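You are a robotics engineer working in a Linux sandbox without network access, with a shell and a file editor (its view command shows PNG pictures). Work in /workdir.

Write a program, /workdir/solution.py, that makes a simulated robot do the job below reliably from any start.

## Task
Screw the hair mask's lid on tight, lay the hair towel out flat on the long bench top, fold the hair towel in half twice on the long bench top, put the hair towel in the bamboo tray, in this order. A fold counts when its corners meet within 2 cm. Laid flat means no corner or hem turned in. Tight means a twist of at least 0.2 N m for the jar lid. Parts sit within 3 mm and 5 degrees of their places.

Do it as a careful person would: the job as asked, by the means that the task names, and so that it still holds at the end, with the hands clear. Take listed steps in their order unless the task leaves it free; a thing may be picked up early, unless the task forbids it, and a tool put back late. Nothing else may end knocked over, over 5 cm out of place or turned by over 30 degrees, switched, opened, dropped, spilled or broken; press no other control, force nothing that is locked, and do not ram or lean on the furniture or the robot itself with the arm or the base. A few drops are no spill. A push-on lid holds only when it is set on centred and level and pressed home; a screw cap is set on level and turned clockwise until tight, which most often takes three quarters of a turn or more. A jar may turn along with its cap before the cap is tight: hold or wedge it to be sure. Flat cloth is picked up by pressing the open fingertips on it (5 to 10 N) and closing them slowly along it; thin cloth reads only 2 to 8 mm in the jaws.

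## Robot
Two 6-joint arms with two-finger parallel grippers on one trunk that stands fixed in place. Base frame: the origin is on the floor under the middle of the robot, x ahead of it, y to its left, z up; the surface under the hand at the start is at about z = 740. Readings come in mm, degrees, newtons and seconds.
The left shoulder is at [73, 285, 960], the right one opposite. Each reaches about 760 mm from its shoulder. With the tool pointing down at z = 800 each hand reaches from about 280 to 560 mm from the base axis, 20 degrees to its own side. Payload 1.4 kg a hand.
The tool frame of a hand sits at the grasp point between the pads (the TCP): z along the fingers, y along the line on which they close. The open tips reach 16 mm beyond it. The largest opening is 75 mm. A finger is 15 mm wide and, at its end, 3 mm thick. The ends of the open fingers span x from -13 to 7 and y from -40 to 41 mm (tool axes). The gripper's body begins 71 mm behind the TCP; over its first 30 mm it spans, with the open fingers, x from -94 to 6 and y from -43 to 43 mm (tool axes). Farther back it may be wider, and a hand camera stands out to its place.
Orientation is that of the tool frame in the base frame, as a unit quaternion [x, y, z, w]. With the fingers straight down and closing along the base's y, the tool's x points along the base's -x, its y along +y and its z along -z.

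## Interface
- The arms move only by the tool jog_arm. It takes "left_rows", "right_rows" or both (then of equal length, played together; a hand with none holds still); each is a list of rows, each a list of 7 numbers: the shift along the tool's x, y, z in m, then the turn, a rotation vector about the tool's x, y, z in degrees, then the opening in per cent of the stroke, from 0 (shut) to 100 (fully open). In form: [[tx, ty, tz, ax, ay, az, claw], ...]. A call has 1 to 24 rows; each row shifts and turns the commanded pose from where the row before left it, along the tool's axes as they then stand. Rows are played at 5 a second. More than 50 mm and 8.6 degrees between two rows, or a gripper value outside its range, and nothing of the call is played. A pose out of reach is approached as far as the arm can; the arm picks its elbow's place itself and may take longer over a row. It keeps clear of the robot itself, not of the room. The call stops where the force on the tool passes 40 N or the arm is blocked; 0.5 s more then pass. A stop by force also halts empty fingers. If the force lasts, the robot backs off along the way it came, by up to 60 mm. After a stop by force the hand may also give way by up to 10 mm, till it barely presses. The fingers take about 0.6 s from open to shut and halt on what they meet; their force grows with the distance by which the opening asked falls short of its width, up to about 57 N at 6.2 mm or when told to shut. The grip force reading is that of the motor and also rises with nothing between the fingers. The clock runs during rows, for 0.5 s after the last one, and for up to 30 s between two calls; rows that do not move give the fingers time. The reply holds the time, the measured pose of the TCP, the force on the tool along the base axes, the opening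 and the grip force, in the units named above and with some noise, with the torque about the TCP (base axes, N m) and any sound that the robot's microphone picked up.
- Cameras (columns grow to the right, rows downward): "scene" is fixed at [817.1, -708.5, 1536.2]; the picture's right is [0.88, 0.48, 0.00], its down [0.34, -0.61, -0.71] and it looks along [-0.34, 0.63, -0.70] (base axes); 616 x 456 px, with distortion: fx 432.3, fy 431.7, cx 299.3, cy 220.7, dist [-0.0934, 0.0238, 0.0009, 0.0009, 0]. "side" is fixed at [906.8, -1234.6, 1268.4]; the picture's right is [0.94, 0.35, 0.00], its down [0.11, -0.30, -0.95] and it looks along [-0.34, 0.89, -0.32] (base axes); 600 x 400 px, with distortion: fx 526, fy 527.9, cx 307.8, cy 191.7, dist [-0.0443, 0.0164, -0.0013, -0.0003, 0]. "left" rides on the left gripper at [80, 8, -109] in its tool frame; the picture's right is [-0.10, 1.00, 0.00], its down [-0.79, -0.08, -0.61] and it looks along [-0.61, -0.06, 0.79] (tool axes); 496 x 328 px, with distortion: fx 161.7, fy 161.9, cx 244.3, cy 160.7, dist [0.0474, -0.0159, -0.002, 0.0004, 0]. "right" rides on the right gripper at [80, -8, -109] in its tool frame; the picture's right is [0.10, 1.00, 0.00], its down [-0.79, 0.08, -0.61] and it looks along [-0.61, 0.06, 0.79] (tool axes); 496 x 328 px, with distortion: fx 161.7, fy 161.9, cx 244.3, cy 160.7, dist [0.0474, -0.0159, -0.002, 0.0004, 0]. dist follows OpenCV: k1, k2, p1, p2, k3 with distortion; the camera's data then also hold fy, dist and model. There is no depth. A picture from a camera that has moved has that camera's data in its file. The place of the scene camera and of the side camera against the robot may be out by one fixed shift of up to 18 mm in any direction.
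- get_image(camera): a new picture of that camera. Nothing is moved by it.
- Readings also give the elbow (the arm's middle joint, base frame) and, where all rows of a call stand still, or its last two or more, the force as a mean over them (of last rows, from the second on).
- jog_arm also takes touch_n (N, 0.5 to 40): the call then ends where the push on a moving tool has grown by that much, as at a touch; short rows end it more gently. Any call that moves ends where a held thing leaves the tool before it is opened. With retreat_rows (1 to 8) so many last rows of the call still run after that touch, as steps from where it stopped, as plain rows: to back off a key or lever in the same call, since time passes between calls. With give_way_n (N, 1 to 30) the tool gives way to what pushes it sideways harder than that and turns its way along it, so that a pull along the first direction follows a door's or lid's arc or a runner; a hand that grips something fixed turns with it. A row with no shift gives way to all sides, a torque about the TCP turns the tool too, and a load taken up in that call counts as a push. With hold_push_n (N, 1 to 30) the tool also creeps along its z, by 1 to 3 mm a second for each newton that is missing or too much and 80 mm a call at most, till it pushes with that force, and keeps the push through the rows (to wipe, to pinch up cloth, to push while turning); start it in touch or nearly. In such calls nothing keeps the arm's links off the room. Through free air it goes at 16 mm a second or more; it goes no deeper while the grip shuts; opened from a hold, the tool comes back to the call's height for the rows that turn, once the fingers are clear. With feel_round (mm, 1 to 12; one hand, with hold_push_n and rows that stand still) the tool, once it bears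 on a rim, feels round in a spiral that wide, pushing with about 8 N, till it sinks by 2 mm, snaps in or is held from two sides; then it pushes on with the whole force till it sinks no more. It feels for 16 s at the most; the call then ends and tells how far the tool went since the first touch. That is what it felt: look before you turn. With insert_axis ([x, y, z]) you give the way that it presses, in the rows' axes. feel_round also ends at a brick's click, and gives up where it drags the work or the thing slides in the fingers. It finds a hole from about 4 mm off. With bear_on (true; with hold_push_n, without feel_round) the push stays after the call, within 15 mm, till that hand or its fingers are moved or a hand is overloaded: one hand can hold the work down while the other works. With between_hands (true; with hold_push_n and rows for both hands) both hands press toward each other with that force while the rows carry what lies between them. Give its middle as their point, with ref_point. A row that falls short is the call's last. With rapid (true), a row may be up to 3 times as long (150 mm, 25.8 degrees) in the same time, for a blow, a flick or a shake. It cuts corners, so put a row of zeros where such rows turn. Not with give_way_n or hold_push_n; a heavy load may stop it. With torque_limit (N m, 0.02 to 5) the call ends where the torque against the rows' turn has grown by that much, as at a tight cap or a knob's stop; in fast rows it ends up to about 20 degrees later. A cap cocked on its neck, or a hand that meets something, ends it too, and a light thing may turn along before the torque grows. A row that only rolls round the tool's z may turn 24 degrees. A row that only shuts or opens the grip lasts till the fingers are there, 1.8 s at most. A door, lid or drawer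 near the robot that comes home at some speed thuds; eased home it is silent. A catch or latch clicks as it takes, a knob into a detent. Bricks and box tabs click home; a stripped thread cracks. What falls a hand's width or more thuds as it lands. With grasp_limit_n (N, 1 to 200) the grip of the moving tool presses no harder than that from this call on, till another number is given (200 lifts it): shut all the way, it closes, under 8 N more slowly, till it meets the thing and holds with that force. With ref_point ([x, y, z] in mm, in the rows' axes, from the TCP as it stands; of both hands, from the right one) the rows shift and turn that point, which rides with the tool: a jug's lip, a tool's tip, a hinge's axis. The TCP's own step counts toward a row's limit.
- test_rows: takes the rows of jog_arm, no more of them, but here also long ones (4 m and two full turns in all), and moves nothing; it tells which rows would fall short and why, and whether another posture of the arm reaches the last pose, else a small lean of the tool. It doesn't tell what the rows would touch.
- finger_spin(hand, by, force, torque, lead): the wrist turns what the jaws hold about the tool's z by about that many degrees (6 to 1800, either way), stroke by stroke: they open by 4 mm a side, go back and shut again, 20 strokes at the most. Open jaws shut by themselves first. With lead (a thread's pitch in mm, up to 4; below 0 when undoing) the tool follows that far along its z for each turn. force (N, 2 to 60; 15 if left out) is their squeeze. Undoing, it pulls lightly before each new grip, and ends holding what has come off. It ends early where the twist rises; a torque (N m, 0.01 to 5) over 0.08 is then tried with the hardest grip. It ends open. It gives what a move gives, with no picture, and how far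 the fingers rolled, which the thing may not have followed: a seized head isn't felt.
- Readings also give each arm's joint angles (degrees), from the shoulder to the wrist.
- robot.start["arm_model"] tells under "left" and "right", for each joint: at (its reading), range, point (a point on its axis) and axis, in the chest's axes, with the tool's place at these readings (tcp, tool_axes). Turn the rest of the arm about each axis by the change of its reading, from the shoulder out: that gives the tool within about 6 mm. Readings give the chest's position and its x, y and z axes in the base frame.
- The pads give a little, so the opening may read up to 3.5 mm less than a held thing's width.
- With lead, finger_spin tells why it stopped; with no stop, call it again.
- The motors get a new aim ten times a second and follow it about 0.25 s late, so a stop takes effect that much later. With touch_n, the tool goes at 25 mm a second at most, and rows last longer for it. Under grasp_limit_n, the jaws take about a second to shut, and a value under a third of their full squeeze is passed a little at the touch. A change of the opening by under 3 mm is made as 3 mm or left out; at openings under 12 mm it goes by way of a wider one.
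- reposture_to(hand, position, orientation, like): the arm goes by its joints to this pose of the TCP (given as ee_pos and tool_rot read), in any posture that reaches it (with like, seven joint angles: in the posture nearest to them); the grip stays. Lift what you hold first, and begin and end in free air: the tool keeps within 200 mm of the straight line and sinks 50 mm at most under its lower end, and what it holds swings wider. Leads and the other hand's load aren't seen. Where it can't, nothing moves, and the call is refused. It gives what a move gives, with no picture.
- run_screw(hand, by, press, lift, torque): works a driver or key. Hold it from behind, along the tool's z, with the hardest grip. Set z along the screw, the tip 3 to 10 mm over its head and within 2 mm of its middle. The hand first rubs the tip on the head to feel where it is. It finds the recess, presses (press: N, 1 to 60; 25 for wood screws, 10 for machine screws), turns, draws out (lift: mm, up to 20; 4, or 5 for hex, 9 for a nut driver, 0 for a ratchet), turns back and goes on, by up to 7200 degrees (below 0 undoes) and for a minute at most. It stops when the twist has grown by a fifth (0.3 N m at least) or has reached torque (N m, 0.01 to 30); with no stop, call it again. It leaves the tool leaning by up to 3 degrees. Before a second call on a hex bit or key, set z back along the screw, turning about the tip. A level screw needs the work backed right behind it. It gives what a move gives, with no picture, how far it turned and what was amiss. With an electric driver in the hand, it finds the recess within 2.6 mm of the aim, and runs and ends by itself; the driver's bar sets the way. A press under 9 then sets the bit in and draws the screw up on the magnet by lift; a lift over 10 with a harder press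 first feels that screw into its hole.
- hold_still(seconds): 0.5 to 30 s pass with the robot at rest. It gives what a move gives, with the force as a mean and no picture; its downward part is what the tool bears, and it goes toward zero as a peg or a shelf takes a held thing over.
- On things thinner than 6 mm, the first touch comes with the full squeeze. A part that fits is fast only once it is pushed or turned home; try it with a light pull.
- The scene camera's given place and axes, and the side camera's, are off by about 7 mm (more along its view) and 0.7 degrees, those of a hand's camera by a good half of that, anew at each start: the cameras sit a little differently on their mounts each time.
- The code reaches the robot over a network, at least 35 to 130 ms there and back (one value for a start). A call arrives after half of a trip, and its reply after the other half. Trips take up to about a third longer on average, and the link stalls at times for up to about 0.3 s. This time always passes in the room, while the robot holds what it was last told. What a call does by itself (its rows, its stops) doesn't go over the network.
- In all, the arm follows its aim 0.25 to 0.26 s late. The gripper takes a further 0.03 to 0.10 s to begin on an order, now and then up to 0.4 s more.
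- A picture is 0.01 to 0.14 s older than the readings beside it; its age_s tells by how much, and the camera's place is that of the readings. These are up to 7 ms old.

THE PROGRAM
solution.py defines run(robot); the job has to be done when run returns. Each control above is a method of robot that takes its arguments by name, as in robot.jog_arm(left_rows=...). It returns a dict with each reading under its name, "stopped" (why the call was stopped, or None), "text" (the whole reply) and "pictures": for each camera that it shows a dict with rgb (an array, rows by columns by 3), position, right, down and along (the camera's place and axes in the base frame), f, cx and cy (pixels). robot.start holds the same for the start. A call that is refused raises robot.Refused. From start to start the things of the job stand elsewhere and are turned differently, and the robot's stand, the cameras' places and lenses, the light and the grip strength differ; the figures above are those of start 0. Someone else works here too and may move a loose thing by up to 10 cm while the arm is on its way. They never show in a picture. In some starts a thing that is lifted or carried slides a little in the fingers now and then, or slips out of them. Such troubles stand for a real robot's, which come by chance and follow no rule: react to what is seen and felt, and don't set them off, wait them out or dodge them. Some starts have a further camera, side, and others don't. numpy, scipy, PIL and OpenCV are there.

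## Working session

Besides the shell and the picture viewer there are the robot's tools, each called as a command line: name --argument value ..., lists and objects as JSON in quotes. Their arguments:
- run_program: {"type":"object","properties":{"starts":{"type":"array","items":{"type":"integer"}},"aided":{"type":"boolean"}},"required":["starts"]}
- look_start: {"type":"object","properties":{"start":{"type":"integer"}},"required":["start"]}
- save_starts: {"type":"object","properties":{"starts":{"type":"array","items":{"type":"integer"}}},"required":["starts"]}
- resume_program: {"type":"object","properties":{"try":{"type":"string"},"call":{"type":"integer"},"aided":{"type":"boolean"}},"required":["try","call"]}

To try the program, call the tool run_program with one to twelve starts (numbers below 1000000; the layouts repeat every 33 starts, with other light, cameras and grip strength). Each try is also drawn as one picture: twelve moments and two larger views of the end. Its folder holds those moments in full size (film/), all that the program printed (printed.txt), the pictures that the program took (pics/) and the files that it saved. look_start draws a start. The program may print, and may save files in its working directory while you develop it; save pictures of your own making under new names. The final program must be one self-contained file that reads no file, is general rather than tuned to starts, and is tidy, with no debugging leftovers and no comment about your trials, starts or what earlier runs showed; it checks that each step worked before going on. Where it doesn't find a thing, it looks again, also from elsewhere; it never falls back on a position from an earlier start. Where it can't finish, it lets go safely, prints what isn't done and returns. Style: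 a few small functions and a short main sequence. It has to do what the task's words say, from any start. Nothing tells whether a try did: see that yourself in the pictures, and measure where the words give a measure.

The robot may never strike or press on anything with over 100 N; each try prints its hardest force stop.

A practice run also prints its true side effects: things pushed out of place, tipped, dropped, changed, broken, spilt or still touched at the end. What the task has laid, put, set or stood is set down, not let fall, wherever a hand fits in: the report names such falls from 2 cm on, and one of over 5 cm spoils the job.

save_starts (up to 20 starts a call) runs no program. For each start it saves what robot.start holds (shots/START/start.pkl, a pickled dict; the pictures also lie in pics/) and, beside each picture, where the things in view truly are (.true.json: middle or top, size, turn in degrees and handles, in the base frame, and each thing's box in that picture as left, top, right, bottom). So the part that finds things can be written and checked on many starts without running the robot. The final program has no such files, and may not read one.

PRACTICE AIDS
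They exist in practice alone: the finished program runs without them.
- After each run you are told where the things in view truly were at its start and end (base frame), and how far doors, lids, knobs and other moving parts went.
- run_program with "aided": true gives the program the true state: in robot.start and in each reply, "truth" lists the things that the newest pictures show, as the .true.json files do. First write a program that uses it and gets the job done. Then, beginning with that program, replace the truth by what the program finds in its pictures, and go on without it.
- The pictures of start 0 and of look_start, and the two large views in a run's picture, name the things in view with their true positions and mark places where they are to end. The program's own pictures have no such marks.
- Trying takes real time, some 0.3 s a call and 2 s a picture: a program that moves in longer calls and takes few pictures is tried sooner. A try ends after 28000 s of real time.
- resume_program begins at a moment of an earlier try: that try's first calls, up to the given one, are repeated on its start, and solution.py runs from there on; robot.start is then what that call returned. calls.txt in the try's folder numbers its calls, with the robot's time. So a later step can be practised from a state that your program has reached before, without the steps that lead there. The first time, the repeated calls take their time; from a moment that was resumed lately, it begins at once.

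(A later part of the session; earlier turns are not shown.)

```bash
cd /workdir/dev; cat src/e_towel.py
```

```text
# ----------------------------------------------------------------- the towel

WIDTH, LENGTH = 262.0, 436.0
HELD = WIDTH / 2 - 9
JAWS = 44.0
REACH = 650.0
PINCH_PUSH = 7.0


def find_site(room):
    """Where the towel can lie flat with its corners in reach: x of the shape points away."""
    centres, best = grid([450, 0], 420, 7)[35:85].reshape(-1, 3), (np.inf, None)
    things = (room.tray.outline(12)[0], 22), (room.board.outline(12)[0], 12), (room.places[CLOSED][None], 90)
    for yaw in range(-30, 61, 5):
        towel = Shape([0, 0], yaw, (WIDTH, LENGTH))
        margins = [towel.outside(points - centres[:, None]).min(1) - gap for points, gap in things]
        margins.append(-25 - room.bench.outside(centres[:, None] + towel.outline(4)[0]).max(1))
        cost = abs(yaw) / 3 + sum(12 * np.maximum(-margin, 0) + np.maximum(20 - margin, 0) for margin in margins)
        for arm in room.body.arms:
            near, far, wrist = ((centres + towel.point([x, 180 * arm.sign]) - arm.base)[:, :2]
                                for x in (-HELD, HELD, HELD - 170))
            cost += np.maximum(norm(far) - 520, 0) / 2 + 10 * np.maximum(norm(wrist) - 485, 0)
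            cost += 4 * np.maximum(220 - near[:, 0], 0) + 4 * np.maximum(295 - norm(near), 0) + norm(wrist) / 50
        if cost.min() < best[0]:
            best = cost.min(), Shape(centres[cost.argmin()], yaw, (WIDTH, LENGTH))
    return best[1]


def cloth(picture, points):
    """A vote that is 1 on the towel and -1 off it."""
    return np.clip((TOWEL_TINT / 2 - 0.01 - picture.tints(points)) / 0.06, -1, 1)


class Patch:
    """The towel as pictures show it from above, within a square."""

    def __init__(self, room, pictures, centre, half, height=5.0):
        self.grid = grid(centre, half, 2, height)
        self.votes = blend(pictures, self.grid, cloth, 0.002)
        blue = ((self.votes > 0) & (room.bench.outside(self.grid) < 0)).astype(np.uint8)
        blue = cv2.morphologyEx(blue, cv2.MORPH_OPEN, np.ones((2, 2), np.uint8))
        blue[:-1, :-1] = blue[1:, 1:]
        _, labels, stats, _ = cv2.connectedComponentsWithStats(blue)
        large = np.flatnonzero(stats[1:, cv2.CC_STAT_AREA] > 100) + 1
        self.mask = np.isin(labels, large)
        self.points = self.grid[self.mask]

    def tip(self, direction):
        """The point that sticks out farthest in this direction."""
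        if not len(self.points):
            raise Trouble('the towel is not where it was laid')
        return self.points[(self.points @ direction).argmax()]

    def around(self, point, radius):
        return self.points[norm(self.points - point) < radius]

    def footing(self, arm, yaw, direction):
        """The farthest place in this direction where the arm's open jaws, across the yaw, both stand on cloth."""
        jaws = Shape([0, 0], yaw, (18, JAWS + 10)).outside(grid([0, 0], 36, 2)) < 0
        places = self.grid[cv2.filter2D(self.mask * 1.0, -1, jaws / jaws.sum()) > 0.97]
        places = places[norm((places - arm.base)[:, :2]) < REACH]
        if not len(places):
            raise Trouble('the towel is not where it was laid')
        return places[(places @ direction).argmax()]


def view(arm, point, height=130.0):
    """The pose from which the hand's camera has this point in the middle of its free view."""
    for pitch in range(0, 66, 3):
        back, _, up = turn(1, -pitch) @ [-83, 0, 125]
        ahead = back + (height + up) * np.tan(np.radians(pitch + 12))
        tip = at(point - ahead * unit(flat(point - arm.base)), height)
        if arm.reaches(tip, arm.posed(tip, pitch)):
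            break
    return arm.pose(tip, pitch)


def find_end(room, arm, guess, direction):
    """A place for a pinch just inside the towel's farthest tip in this direction, or None."""
    for _ in range(5):
        arm.grip = 56
        room.body.move({arm: view(arm, guess)})
        patch = Patch(room, [room.look(arm.name)], guess, 200)
        if not len(patch.points):
            return None
        tip = patch.tip(direction)
        last, guess = guess, patch.around(tip, 50).mean(0)
        log('end',arm.name,tip[:2],guess[:2],NEAR(tip))
        if norm(flat(guess - last)) < 20:
            return guess
    return None


def least_tilt(arm, point, yaw, drift=0):
    """How far the hand must tilt to come down on the point, and drift from it, with its jaws across the yaw."""
    places = at(point, 0), at(point, 45), at(point + drift, 0)
    return next((tilt for tilt in range(46) if all(arm.reaches(p, leaning(yaw, tilt)) for p in places)), np.inf)


def level_jaws(arm, point, yaw, drift=0):
    """The tool's axes for a pinch, with the jaws as nearly across the yaw as the arm allows."""
    for turned in sorted(range(-90, 91, 10), key=abs):
        tilt = least_tilt(arm, point, yaw + turned, drift)
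        if tilt < np.inf:
            return leaning(yaw + turned, tilt)
    raise Trouble('the %s hand cannot reach the towel' % arm.name)


def over(arm, place, height, share=0):
    """The pose for a pinch at a place: (point, yaw, drift). The drift is the hand's way while it closes."""
    point, _, drift = place
    tool = level_jaws(arm, *place)
    return at(point + share * drift, height + 8 * np.sin(np.radians(tilt_of(tool)))), tool


def touch(body, places, opening):
    """Press the open fingertips on the cloth."""
    for arm in places:
        arm.grip = opening
    body.move({arm: [over(arm, place, 40), over(arm, place, 14)] for arm, place in places.items()}, speed=130)
    body.settle(places, 2.5)
    body.move({arm: over(arm, place, 2) for arm, place in places.items()}, speed=25)
    body.press(places, PINCH_PUSH)


def gather(body, places):
    """Close the pressing fingertips along the cloth. True if all hands hold it."""
    body.move({arm: over(arm, place, 3, 1) for arm, place in places.items()}, push=PINCH_PUSH, opening=0, rows=8)
    body.press(places, PINCH_PUSH)
    log('pinch',[(a.name,a.gap,round(tilt_of(a.tool))) for a in places])
    return all(map(has_cloth, places))


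def pinch(body, places, opening):
    touch(body, places, opening)
    return gather(body, places)


def has_cloth(arm):
    return arm.grip == 0 and 1.5 < arm.gap < 30


def carry(body, routes, speed=120):
    """Move hands that hold the towel, and make sure that they still do."""
    if not body.move(routes, speed, smooth=True):
        raise Trouble('a hand met something')
    if not all(map(has_cloth, routes)):
        raise Trouble('the towel slipped out of the fingers')


def release(body, drifts, opening):
    """Open the fingers while they press lightly, which spreads the pinched cloth, and rise."""
    body.press(drifts, 3)
    body.move({arm: arm.shifted(drift) for arm, drift in drifts.items()}, push=3, opening=opening, rows=6)
    body.move({arm: arm.shifted(55 * UP) for arm in drifts}, speed=140)


def grab_end(room, arm, guess, direction, inset=0):
    """Pinch the towel at its farthest tip in this direction, or this much farther in."""
    for attempt in range(3):
        guess = find_end(room, arm, guess, direction)
        if guess is None:
            break
        point = guess - (inset + 8 * attempt) * direction
        if pinch(room.body, {arm: (point, bearing(point - arm.base), np.zeros(3))}, 52 + 8 * attempt):
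            return
        release(room.body, {arm: np.zeros(3)}, 52)
    raise Trouble('the towel could not be pinched')


def lay_tail(room, arm):
    """Let the towel hang from one hand, then draw it down so that its lowest corner trails.

    Returns the tip of that corner, as the other hand sees it.
    """
    body, site, other = room.body, room.site, room.body.other(arm)
    x = site.centre[0] - 20
    y = arm.sign * max(arm.sign * site.centre[1] - 160, 300 - np.sqrt(650 ** 2 - (x - 60) ** 2))
    start = arm.goal()[0]
    rise = [arm.pose(at(start, 200), 25), arm.pose(at((start + at([x, y], 0)) / 2, 470), 70)]
    carry(body, {arm: rise + [arm.pose(at([x, y], 530), 75)]}, 240)
    TW('hang')
    body.move({arm: [arm.pose(at([x, y + arm.sign * along], height), pitch)
                     for along, height, pitch in ((40, 480, 65), (280, 250, 40), (520, 65, 15))]}, smooth=True)
    TW('tail')
    middle = at([x, y + 80 * arm.sign], 0)
    body.move({other: view(other, middle, 220)})
    return Patch(room, [room.look(other.name)], middle, 300).tip(heading(90 * other.sign))


def facing(arm, point, yaw, tilt=0):
    """The hand with its jaws across this yaw; near the bench both fingertips are at one height."""
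    if point[2] < BENCH_Z + 60:
        return arm.pose(point, tilt, yaw=yaw)
    return arm.pose(point, tilt, np.clip(wrap(yaw - bearing(point - arm.base)), -100, 100))


def both(body, site, half, *stops):
    """Routes for hands that hold a line 2 * half long across the site: stops are (x, height, tilt)."""
    return {arm: [facing(arm, at(site.point([x, half * arm.sign]), height), site.yaw, tilt)
                  for x, height, tilt in stops] for arm in body.arms}


def stretch(body, site, stop):
    """Lift the cloth and draw the hands apart till it is taut. Returns half their distance."""
    half = norm(flat(body.left.tip - body.right.tip)) / 2 - 10
    carry(body, {arm: [arm.shifted(40 * UP)] + route for arm, route in both(body, site, half, stop).items()}, 200)
    while half < 260:
        half += 12
        body.move(both(body, site, half, stop), speed=60)
        taut = norm(body.left.tip - body.right.tip) / 2
        if half - taut > 10:
            break
    return taut


def clear_line(room, half, x):
    """The site, moved along its length till hands that let go at x, half out from its middle, miss the tray."""
    site = room.site
    side = np.sign((room.tray.centre - site.centre) @ site.axes[:, 1])
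    shift = next((s for s in range(0, 60, 5) if room.tray.outside(site.point([x, side * (half + JAWS - s)])) > 22), 60)
    if shift: log('   clear shift',shift)
    return Shape(site.point([0, -side * shift]), site.yaw)


def hold_diagonal(room, folded):
    """Get two opposite corners into the hands: the lowest point of a hanging towel is a corner.

    A folded towel is first taken well inside its edges, where only its top layer is caught.
    """
    body = room.body
    way = unit(flat(body.left.base - room.heap.centre))
    tip = room.heap.centre + 120 * way
    for hanging in range(5):
        holder = room.nearest(tip)
        taker = body.other(holder)
        body.move({taker: parked(taker)})
        grab_end(room, holder, tip - 30 * way, way, 25 * (folded and not hanging))
        tip, way = lay_tail(room, holder), heading(90 * taker.sign)
        log('tip',tip[:2],NEAR(tip),'apart %.0f'%norm(flat(tip - holder.tip)))
        if hanging and norm(flat(tip - holder.tip)) > 400:
            return grab_end(room, taker, tip - 30 * way, way)
        body.set_grip({holder: 56}, 3)
        body.move({holder: holder.shifted(80 * UP)})
    raise Trouble('the towel does not hang open')


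def lay_flaps(room):
    """Stretch the diagonal and lay it down, with the two other corners trailing outward."""
    body = room.body
    half = stretch(body, room.site, (100, 290, 35))
    TW('diagonal')
    line = clear_line(room, half, -108)
    body.move(both(body, line, half, (140, 215, 30), (-10, 80, 15), (-108, 14, 5)), smooth=True, speed=160)
    release(body, {arm: np.zeros(3) for arm in body.arms}, 52)
    TW('flaps')


def hem_signs(picture, points):
    """Where a hem shows that runs along the second index: as an outline, or as a thin shadow."""
    def beside(plane, steps):
        return np.roll(plane, steps, 0), np.roll(plane, -steps, 0)

    rgb = picture.colours(picture.pixels(points))
    on, light = (cv2.blur(np.nan_to_num(plane).astype(np.float32), (15, 1))
                 for plane in (cloth(picture, points), np.log(rgb.sum(-1) + 10)))
    inner, outer = beside(on, 4)
    shadow = (np.minimum(*beside(light, 3)) - light) / 0.03 - 0.4
    return np.clip(np.where(outer > 0.5, shadow, -outer), 0, 1) * (inner > 0.5)


def find_hem(pictures, site, side):
    """The long hem that lies on top and faces this side (1 is far), and how much of it shows."""
    lattice, best = grid([0, 0], 330, 2)[70:-70, :, :2] * [side, 1], (-1, None)
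    for turned in range(-44, 45, 4):
        points = Shape(site.centre, site.yaw + turned, height=6).point(lattice)
        signs = np.max([hem_signs(picture, points) for picture in pictures], 0)
        near = cv2.blur(cv2.dilate(signs, np.ones((9, 1))), (1, 5))
        score = cv2.blur(near, (int(LENGTH / 2), 1), borderType=cv2.BORDER_CONSTANT)
        if score.max() > best[0]:
            best = score.max(), Shape(points.reshape(-1, 3)[score.argmax()], site.yaw + turned)
    return best


def lay_edge(room, side):
    """Brush the hanging towel's free edge onto the bench and draw the held edge to this side."""
    body = room.body
    half = min(stretch(body, room.site, (-150 * side, 300, 5)), LENGTH / 2)
    TW('edge')
    line = clear_line(room, half, side * HELD)
    stops = (-150, 262, 5), (-140, 225, 5), (-45, 125, 5), (65, 40, 5), (HELD, 9, 5)
    body.move(both(body, line, half, *[(side * x, *rest) for x, *rest in stops]), smooth=True, speed=160)
    release(body, {arm: line.axes[:, 1] * arm.sign * JAWS / 2 for arm in body.arms}, JAWS)
    TW('released')


def boxed(points, yaw):
    """The smallest rectangle round the points, with its yaw as near to this one as can be."""
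    centre, size, turned = cv2.minAreaRect(points[:, :2].astype(np.float32))
    quarters = round((yaw - turned) / 90)
    return Shape(centre, turned + 90 * quarters, size[::-1] if quarters % 2 else size)


def outline(room, pictures, expected):
    """The rectangle that the towel fills, and the depth of the deepest dent in it."""
    patch = Patch(room, pictures, expected.centre, expected.size[1] / 2 + 160)
    if not len(patch.points):
        raise Trouble('the towel is not where it was laid')
    box = boxed(patch.points, expected.yaw)
    missing = cv2.distanceTransform(1 - patch.mask.astype(np.uint8), cv2.DIST_L2, 5) * 2
    return box, missing[box.outside(patch.grid) < 0].max()


def bluntness(room, picture, box, key):
    """How much of the tip is missing at the corner key = (far or near, left or right)."""
    patch = Patch(room, [picture], box.point(key * box.size / 2), 160, 4)
    if not len(patch.points):
        return np.inf
    near = patch.around(patch.tip(box.axes @ key), 100)
    square = boxed(near, box.yaw)
    return norm((near - square.point(key * (square.size + 2) / 2))[:, :2]).min()


class Sheet:
    """The towel as it lies, seen from above each of its corners."""

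    def __init__(self, room, expected, first=1):
        body, pictures = room.body, {}
        for side in first, -first:
            body.move({arm: view(arm, expected.point([side, arm.sign] * expected.size / 2 * [0.65, 0.8]), 170)
                       for arm in body.arms})
            pictures.update({(side, arm.sign): room.look(arm.name) for arm in body.arms})
        self.pictures = list(pictures.values())
        self.box, dent = outline(room, self.pictures, expected)
        blunt = max(bluntness(room, picture, self.box, key) for key, picture in pictures.items())
        self.flat = dent < 28 and blunt < 10 and all(self.box.size > [WIDTH - 8, LENGTH - 18])
        log('sheet',self.flat,self.box.centre[:2],'%.1f'%self.box.yaw,self.box.size,'dent %.0f blunt %.0f'%(dent,blunt)); TW('   ')


def hem_ends(room, hem, side):
    """For each hand, the place for a pinch at its end of the hem, as seen from right above."""
    body, frame = room.body, hem.axes * [side, 1]
    places = {arm: hem.centre + frame @ [-9, (LENGTH / 2 - 27) * arm.sign] for arm in body.arms}
    for _ in range(3):
        body.move({arm: view(arm, places[arm], 120) for arm in body.arms})
        last, places = places, {
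            arm: Patch(room, [room.look(arm.name)], places[arm], 130).footing(arm, hem.yaw, frame @ [0.7, arm.sign])
            for arm in body.arms}
        for arm in body.arms: log('hem end',arm.name,places[arm][:2],NEAR(places[arm]))
        if max(norm(flat(places[arm] - last[arm])) for arm in body.arms) < 25:
            break
    return places


def inward(arm, hem):
    """The way a hand goes while it closes, so that its inner finger stands still."""
    return -JAWS / 2 * arm.sign * hem.axes[:, 1]


def take_hem(room, hem, side):
    """Grip both ends of a long hem. True if both hands hold."""
    places = hem_ends(room, hem, side)
    return pinch(room.body, {arm: (place, hem.yaw, inward(arm, hem)) for arm, place in places.items()}, JAWS)


def lay_flat(room, folded):
    """Open the towel, then lift it by its top hem and lay it out, from either side in turn, till it is flat."""
    hold_diagonal(room, folded)
    lay_flaps(room)
    side = 1
    for _ in range(9):
        sheet = Sheet(room, room.site, -side)
        if sheet.flat:
            return sheet.box
        score, hem = find_hem(sheet.pictures, room.site, side)
        log('hem %.2f'%score,hem.yaw-room.site.yaw)
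        if score < 0.6:
            break
        if take_hem(room, hem, side):
            lay_edge(room, side)
            side = -side
        else:
            release(room.body, {arm: -inward(arm, hem) for arm in room.body.arms}, JAWS)
    raise Trouble('the towel does not come to lie flat')
```

```bash
cd /workdir/dev; cat src/c_room.py src/d_jar.py
```

```text
# ------------------------------------------------------------------ the room

# Places (x, y to the arm's own side, height) with pitch and roll from which a hand views the bench.
VIEWS = [(300, 310, 215, 0, 0), (430, 330, 200, 3, 0), (400, 430, 170, 0, 75),
         (430, 170, 170, 0, -75), (600, 160, 130, 45, 0), (400, 160, 220, 6, 20),
         (560, 330, 300, 60, -40)]


class Room:
    """The robot and what it has found out about its bench."""

    def __init__(self, robot):
        self.robot, self.body = robot, Body(robot)
        self.cameras = {name: Camera(name, data, getattr(self.body, name, None))
                        for name, data in robot.start['pictures'].items()}
        self.places = {JAR: None, LID: None}
        self.bench = self.tray = self.board = self.heap = self.site = None
        self.slack = 0

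    def look(self, name):
        return Picture(self.cameras[name], self.robot.get_image(camera=name)['pictures'][name])

    def tour(self, views):
        """Pictures of both hands from these views, and of the room's cameras."""
        pictures = []
        for x, y, height, pitch, roll in views:
            self.body.move({arm: arm.pose(at([x, y * arm.sign], height), pitch, roll * arm.sign)
                            for arm in self.body.arms}, speed=240)
            pictures += [self.look(arm.name) for arm in self.body.arms]
        return pictures + [self.look(name) for name, camera in self.cameras.items() if not camera.arm]

    def survey(self):
        """Calibrate the arms and find the things on the bench."""
        pictures = [Picture(self.cameras[name], data) for name, data in self.robot.start['pictures'].items()]
        pictures += self.tour(VIEWS)
        self.bench = calibrate([p for p in pictures if p.camera.arm], find_bench(pictures))
        self.body.update(self.body.reply)
        for arm in self.body.arms:
            arm.aim = arm.aim + arm.offset
        for camera in self.cameras.values():
            camera.adapt(pictures, self.bench)
        self.take_stock(pictures)

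    def take_stock(self, pictures):
        """Find the things in these pictures, and in more of them if one is missing."""
        for views in VIEWS[::-2], VIEWS, None:
            self.tray = find_tray(pictures, self.bench)
            if self.tray:
                self.board, self.heap = find_board(pictures, self.bench, self.tray), find_heap(pictures, self.bench)
                for thing in self.places:
                    self.places[thing] = thing.search(pictures, self.bench.centre, 780, self.is_open)
                if all(found is not None for found in (self.board, self.heap, *self.places.values())):
                    return
            log('stock incomplete',self.tray,self.board,self.heap,self.places)
            if views:
                pictures = self.tour(views)
        raise Trouble('not all things can be found on the bench')

    def find_towel(self):
        """Look over the bench for the towel, and for the tray."""
        for views in VIEWS[1::2], VIEWS:
            pictures = self.tour(views)
            self.tray, self.heap = find_tray(pictures, self.bench) or self.tray, find_heap(pictures, self.bench)
            log('tray err',TRAYERR(self.tray))
            if self.heap:
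                return
        raise Trouble('the towel is not on the bench')

    def follow_tray(self, picture):
        """Take the tray's place from this picture, where it shows well enough."""
        tray = measure_tray([picture], self.tray) or find_tray([picture], self.bench)
        log('tray err',TRAYERR(tray),'was',TRAYERR(self.tray))
        self.tray = tray or self.tray

    def nearest(self, point):
        return min(self.body.arms, key=lambda arm: norm(point - arm.base))

    def is_open(self, points):
        return (self.bench.outside(points) < 0) & (self.tray.outside(points) > 0)

    def support(self, point, radius):
        """The height at which a round thing rests there: on the board, partly on it, or off it."""
        return BOARD_HEIGHT * np.clip(0.6 - self.board.outside(point) / radius * 0.6, 0, 1)

    def clearance(self, points, but=None):
        """The distance from these points to the nearest thing that stands on the bench."""
        things = [Shape(place, radius=thing.width / 2) for thing, place in self.places.items() if thing is not but]
        return np.min([shape.outside(points) for shape in things + [self.tray, self.heap]], 0)

    def crowding(self, shape):
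        """How far the things on the bench reach into the room that a towel of this shape needs."""
        things = (self.tray.outline(20)[0], 45), (self.board.outline(12)[0], 15), (self.places[CLOSED][None], 90)
        return sum(max(gap - shape.outside(points).min(), 0) for points, gap in things)

    def free_spot(self, arm, wish, thing, room=75, least_x=230):
        """The clear, flat spot nearest to the wish where this hand can stand upright."""
        points = grid(arm.base, 420, 10).reshape(-1, 3)
        free = np.min([self.clearance(points, thing), self.board.outside(points) + 10,
                       20 - self.bench.outside(points)], 0)
        reach = abs(norm(points[:, :2] - arm.base[:2]) - 355)
        cost = norm(points - at(wish, 0)) + 20 * np.maximum(room - free, 0) + 1e4 * ((reach > 50) | (points[:, 0] < least_x))
        return points[cost.argmin()]


def parked(arm):
    return arm.pose(at([370, 450 * arm.sign], 220), 30)


def find_heap(pictures, bench):
    points = grid(bench.centre, 780, 5, 10)
    blue = blend(pictures, points, like(TOWEL_TINT)) * (bench.outside(points) < 0) > 0
    _, labels, stats, _ = cv2.connectedComponentsWithStats(blue.astype(np.uint8))
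    if stats[1:, cv2.CC_STAT_AREA].max(initial=0) < 150:
        return None
    inside = points[labels == 1 + stats[1:, cv2.CC_STAT_AREA].argmax()]
    centre, size, yaw = cv2.minAreaRect(inside[:, :2].astype(np.float32))
    return Shape(centre, yaw, size)


# ------------------------------------------------------------------- the jar

HOVER = 95.0
GRIP_HEIGHTS = {JAR: 16.0, LID: 2.5, CLOSED: 49.0}
CARRY = 28.0
SEATED = 50.5
LID_GRIP = 51.0
HOLD_HEIGHT = 170.0
TIGHT = 0.55


def holds(arm, thing):
    return -3 < arm.gap - thing.width < 2


def round_grasp(room, arm, thing):
    """The tool's axes and the fingertips' height that suit a round thing where it stands."""
    foot, choices = room.places[thing], []
    for turned in range(-100, 101, 10):
        yaw = bearing(foot - arm.base) + turned
        fingers = Shape(foot, yaw).point([[[x, side * y] for x in (-8, 12) for y in (28, 44)] for side in (-1, 1)])
        under = BOARD_HEIGHT * (room.board.outside(fingers).min(1) < 3)
        height = max(under.max() + 2, room.support(foot, thing.width / 2) * (thing is not LID) + GRIP_HEIGHTS[thing])
        try:
            tool = arm.pose(at(foot, height), yaw=yaw, lift=70)[1]
        except Trouble:
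            continue
        cost = (abs(turned) / 30 + tilt_of(tool) + max(0, 20 - room.clearance(fingers, thing).min())
                + (thing is LID) * (2 * np.ptp(under) + under.max()))
        choices.append((cost, tool, height))
    for _, tool, height in sorted(choices, key=lambda choice: choice[0]):
        if foot[0] > 340 or all(room.body.allows(arm, at(foot - [6, 0, 0], up), tool) for up in (height, 50, HOVER)):
            return tool, height
    raise Trouble('the %s is out of reach' % thing.name)


def sight(room, picture, thing):
    """Where the picture shows the thing, near its last place, or None."""
    rough = thing.search([picture], room.places[thing], 140, room.is_open)
    return None if rough is None else thing.measure(picture, at(rough, room.support(rough, thing.width / 2)))


def pick_up(room, arm, thing):
    """Hover till the thing shows right under the hand, grip it and lift it a little.

    The arm's load is then the thing, with the height of the fingertips over its foot.
    """
    body = room.body
    for _ in range(10):
        tool, height = round_grasp(room, arm, thing)
        arm.grip = 75
        body.move({arm: arm.pose(at(room.places[thing], HOVER), tilt_of(tool), yaw=yaw_of(tool))})
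        seen = sight(room, room.look(arm.name), thing)
        log('seen',thing.name,seen,ERR(thing,seen),'height %.0f'%height,'tilt %.0f'%tilt_of(tool))
        if seen is None:
            room.take_stock(room.tour(VIEWS))
            continue
        moved, room.places[thing] = norm(flat(seen - room.places[thing])), seen
        if moved > 4:
            continue
        if body.move({arm: [(at(seen, height + 70), tool), (at(seen, height), tool)]}, speed=120):
            body.settle([arm])
            body.set_grip({arm: 0}, 5)
            REL('gripped',arm,thing)
            body.move({arm: (at(seen, height + CARRY), tool)}, speed=100)
            if holds(arm, thing):
                arm.load = thing, height - (seen[2] - BENCH_Z)
                return
            body.move({arm: (at(seen, height), tool)})
        body.set_grip({arm: 75}, 3)
        body.move({arm: (at(seen, height + 70), tool)})
    raise Trouble('the %s could not be picked up' % thing.name)


def upright(arm, point, height, roll=0):
    return at(point, height), arm.posed(at(point, height), 0, 0, roll)


def carried(arm, point, height):
    """The pose over the point that faces outward and keeps what is held as level as it is."""
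    return arm.pose(at(point, height), tilt_of(arm.goal()[1]))


def let_go(body, arm, point, height):
    """Lower what is held till it rests, and open the fingers."""
    body.move({arm: (at(point, height - 1), None)}, speed=60)
    body.press([arm], 2)
    body.set_grip({arm: 75}, 4)
    arm.load = None


def set_down(room, arm, spot):
    """Carry the load low over the bench and stand it on the spot. False if it was lost on the way."""
    thing, height = arm.load
    start, end = (flat(point - arm.base) for point in (arm.tip, spot))
    between = arm.base + unit(start + end) * (norm(start) + norm(end)) / 2
    room.body.move({arm: [carried(arm, point, height + CARRY) for point in (between, spot)]},
                   speed=150, smooth=True)
    kept = holds(arm, thing)
    if kept:
        let_go(room.body, arm, spot, height)
    room.places[thing], arm.load = spot, None
    REL('set',arm,thing)
    room.body.move({arm: upright(arm, spot, HOVER + 20 * (thing is CLOSED))})
    return kept


def bring(room, arm, thing, spot):
    """Move a round thing to the spot; it may be in the hand already."""
    for _ in range(3):
        if not arm.load:
            pick_up(room, arm, thing)
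        if set_down(room, arm, spot):
            return
    raise Trouble('the %s keeps slipping out of the hand' % thing.name)


def lay_lid_on(room, arm):
    """Steer the held lid by the hand's camera, lay it on the jar and let go. Returns the hand's place."""
    body, aim, height = room.body, room.places[JAR], arm.load[1]
    body.move({arm: (arm.goal()[0] + (HOVER - CARRY) * UP, None)})
    for _ in range(8):
        beyond = 45 * unit(flat(aim - arm.base))
        body.move({arm: carried(arm, aim + beyond, HOVER + height)}, speed=150)
        body.settle([arm], 1.0)
        picture = room.look(arm.name)
        jar, lid = sight(room, picture, JAR), LID.measure(picture, arm.tip - height * UP)
        log('lay: jar',jar,ERR(JAR,jar),'lid',None if lid is None else lid-arm.tip,ERR(LID,lid))
        if not holds(arm, LID):
            raise Trouble('the lid slipped out of the hand')
        if jar is None:
            raise Trouble('the jar is not where it was set down')
        room.places[JAR] = jar
        miss = flat(jar + beyond - (arm.tip if lid is None else lid))
        aim = aim + miss
        if norm(miss) < 2.5:
            break
    body.move({arm: [carried(arm, aim, HOVER + height), carried(arm, aim, JAR.height + 8 + height)]}, speed=100)
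    body.settle([arm], 1.0)
    LJ('over',arm)
    let_go(body, arm, aim, SEATED + height)
    LJ('laid',arm)
    return aim


def align(body, arm, place):
    """Close the jaws on jar and lid together from several sides, till the lid drops onto the neck."""
    for roll in 0, 90, 45, 0:
        body.move({arm: upright(arm, place, 32, roll)}, speed=80)
        body.settle([arm])
        body.set_grip({arm: 50}, 6)
        body.set_grip({arm: 75}, 3)
        LJ('clamp',arm)


def grip_lid(body, arm, place, height, roll):
    """Go round the lid with open jaws and grip it anew. True if the lid is between them."""
    body.set_grip({arm: 75}, 3)
    body.move({arm: upright(arm, place, height, roll)}, speed=80)
    body.settle([arm])
    body.set_grip({arm: 0}, 4)
    LJ('regrip',arm,(body.left.gap,body.left.tip))
    return holds(arm, LID)


def thread_on(body, arm, place):
    """Turn the lid back till it lies level on the neck, then onto the thread. True if it is held."""
    if not grip_lid(body, arm, place, LID_GRIP + 1, 0):
        return False
    LJ('grip',arm)
    body.press([arm], 12)
    body.move({arm: upright(arm, place, LID_GRIP + 1, 95)}, push=5)
    for height, roll in (LID_GRIP, 95), (LID_GRIP - 1, 10):
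        body.press([arm], 12)
        body.move({arm: upright(arm, place, LID_GRIP, -100)}, push=12)
        body.press([arm], 0)
        LJ('turned',arm)
        if not grip_lid(body, arm, place, height, roll):
            return False
    return True


def meeting_place(room, holder, turner):
    """Where one hand can hold the jar from the side while the other turns the lid from above."""
    def leeway(point):
        poses = {holder: (point, holder.posed(point, 90)), turner: upright(turner, point, HOLD_HEIGHT + 38)}
        return min(-25 - room.bench.outside(point),
                   *(arm.leeway(inverse(arm.base, *pose)) for arm, pose in poses.items()))

    wish = at([370, -150], HOLD_HEIGHT)
    points = grid(wish, 100, 10, HOLD_HEIGHT).reshape(-1, 3)
    return max(points, key=lambda point: min(leeway(point), 5) - norm(point - wish) / 40)


def twist_home(body, turner, holder):
    """Turn the lid in strokes till the twist shows that it is tight. True if it got so."""
    place, apart = turner.goal()[0], turner.tip - holder.tip - 1.5 * UP
    for _ in range(8):
        height = place[2] - BENCH_Z
        free = body.move({turner: upright(turner, place, height, -90)}, spin=20, torque_limit=0.3)
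        LJ('stroke %s'%free,turner,body.left.torque*10)
        roll, tight = turner.q[5], False
        while not (free or tight) and roll > -108:
            roll -= 3
            body.move({turner: upright(turner, place, height, roll)}, spin=10)
            LJ('more %.0f'%roll,turner,body.left.torque*10)
            tight = abs(turner.torque[2]) > TIGHT
        body.move({turner: upright(turner, place, height, turner.q[5] + 2 * tight)})
        if tight:
            return True
        body.set_grip({turner: 75}, 3)
        body.settle([holder])
        place = holder.tip + apart
        if not any(grip_lid(body, turner, place, place[2] - BENCH_Z - lower, 10) for lower in (0, 5, 10)):
            raise Trouble('the lid cannot be gripped again')
    return False


def tighten(room, turner, spot):
    """Lift the jar by its lid, hold it with the other hand and turn the lid tight.

    Returns False if the lid came up alone; it is still in the hand then.
    """
    body, holder = room.body, room.body.other(turner)
    point = meeting_place(room, holder, turner)
    level = holder.pose(point, 90)[1]
    before = holder.pose(point - 80 * level[:, 2], 90)
    waiting = holder.pose(at([point[0] - 10, point[1] + 270 * holder.sign], 200), 60)
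    body.move({holder: holder.pose(at([390, 300 * holder.sign], 220), 45)})
    turner.load = CLOSED, GRIP_HEIGHTS[CLOSED]
    body.move({turner: [upright(turner, spot, 80, 10), upright(turner, point, HOLD_HEIGHT + 36, 10)],
               holder: [waiting, before]}, speed=150)
    body.settle([turner])
    LJ('up',turner)
    if not holds(turner, LID):
        raise Trouble('the lid slipped out of the hand')
    body.move({holder: (point + 8 * level[:, 2], level)}, speed=100)
    body.settle([holder])
    body.set_grip({holder: 0}, 5)
    held = holder.gap > 45
    log('holder',holder.gap,holder.tip-holder.goal()[0])
    tight = held and twist_home(body, turner, holder)
    body.set_grip({holder: 75}, 3)
    body.move({holder: [before, waiting]})
    body.move({holder: parked(holder), turner: upright(turner, spot, HOVER)})
    if not held:
        turner.load = LID, GRIP_HEIGHTS[LID]
    elif not tight:
        raise Trouble('the lid does not get tight')
    return tight


def close_jar(room, again):
    """Stand the jar on a free spot, lay the lid on it and screw it tight. The jar stays in the hand."""
    body, arm = room.body, room.body.right
    if again:
        room.take_stock(room.tour(VIEWS))
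    body.move({body.left: parked(body.left), arm: arm.pose(at([400, -300], 170))})
    bring(room, arm, JAR, room.free_spot(arm, [380, -130], JAR, 100, 300))
    pick_up(room, arm, LID)
    if room.board.outside(room.places[LID]) < LID.width / 2 + 5:
        arm.load = LID, arm.load[1] + 2
        bring(room, arm, LID, room.free_spot(arm, room.places[LID], LID, 95))
        pick_up(room, arm, LID)
    for _ in range(3):
        place = lay_lid_on(room, arm)
        align(body, arm, place)
        if not thread_on(body, arm, place):
            raise Trouble('the lid fell off the jar')
        if tighten(room, arm, at(place, 0)):
            room.places = {CLOSED: at(place, 0)}
            return
    raise Trouble('the lid does not take to the thread')


def stow_jar(room, again):
    """Stand the closed jar where the towel will not touch it."""
    arm = room.body.right
    if again:
        room.take_stock(room.tour(VIEWS))
    bring(room, arm, CLOSED, room.free_spot(arm, [180, -600], CLOSED, 55))
```

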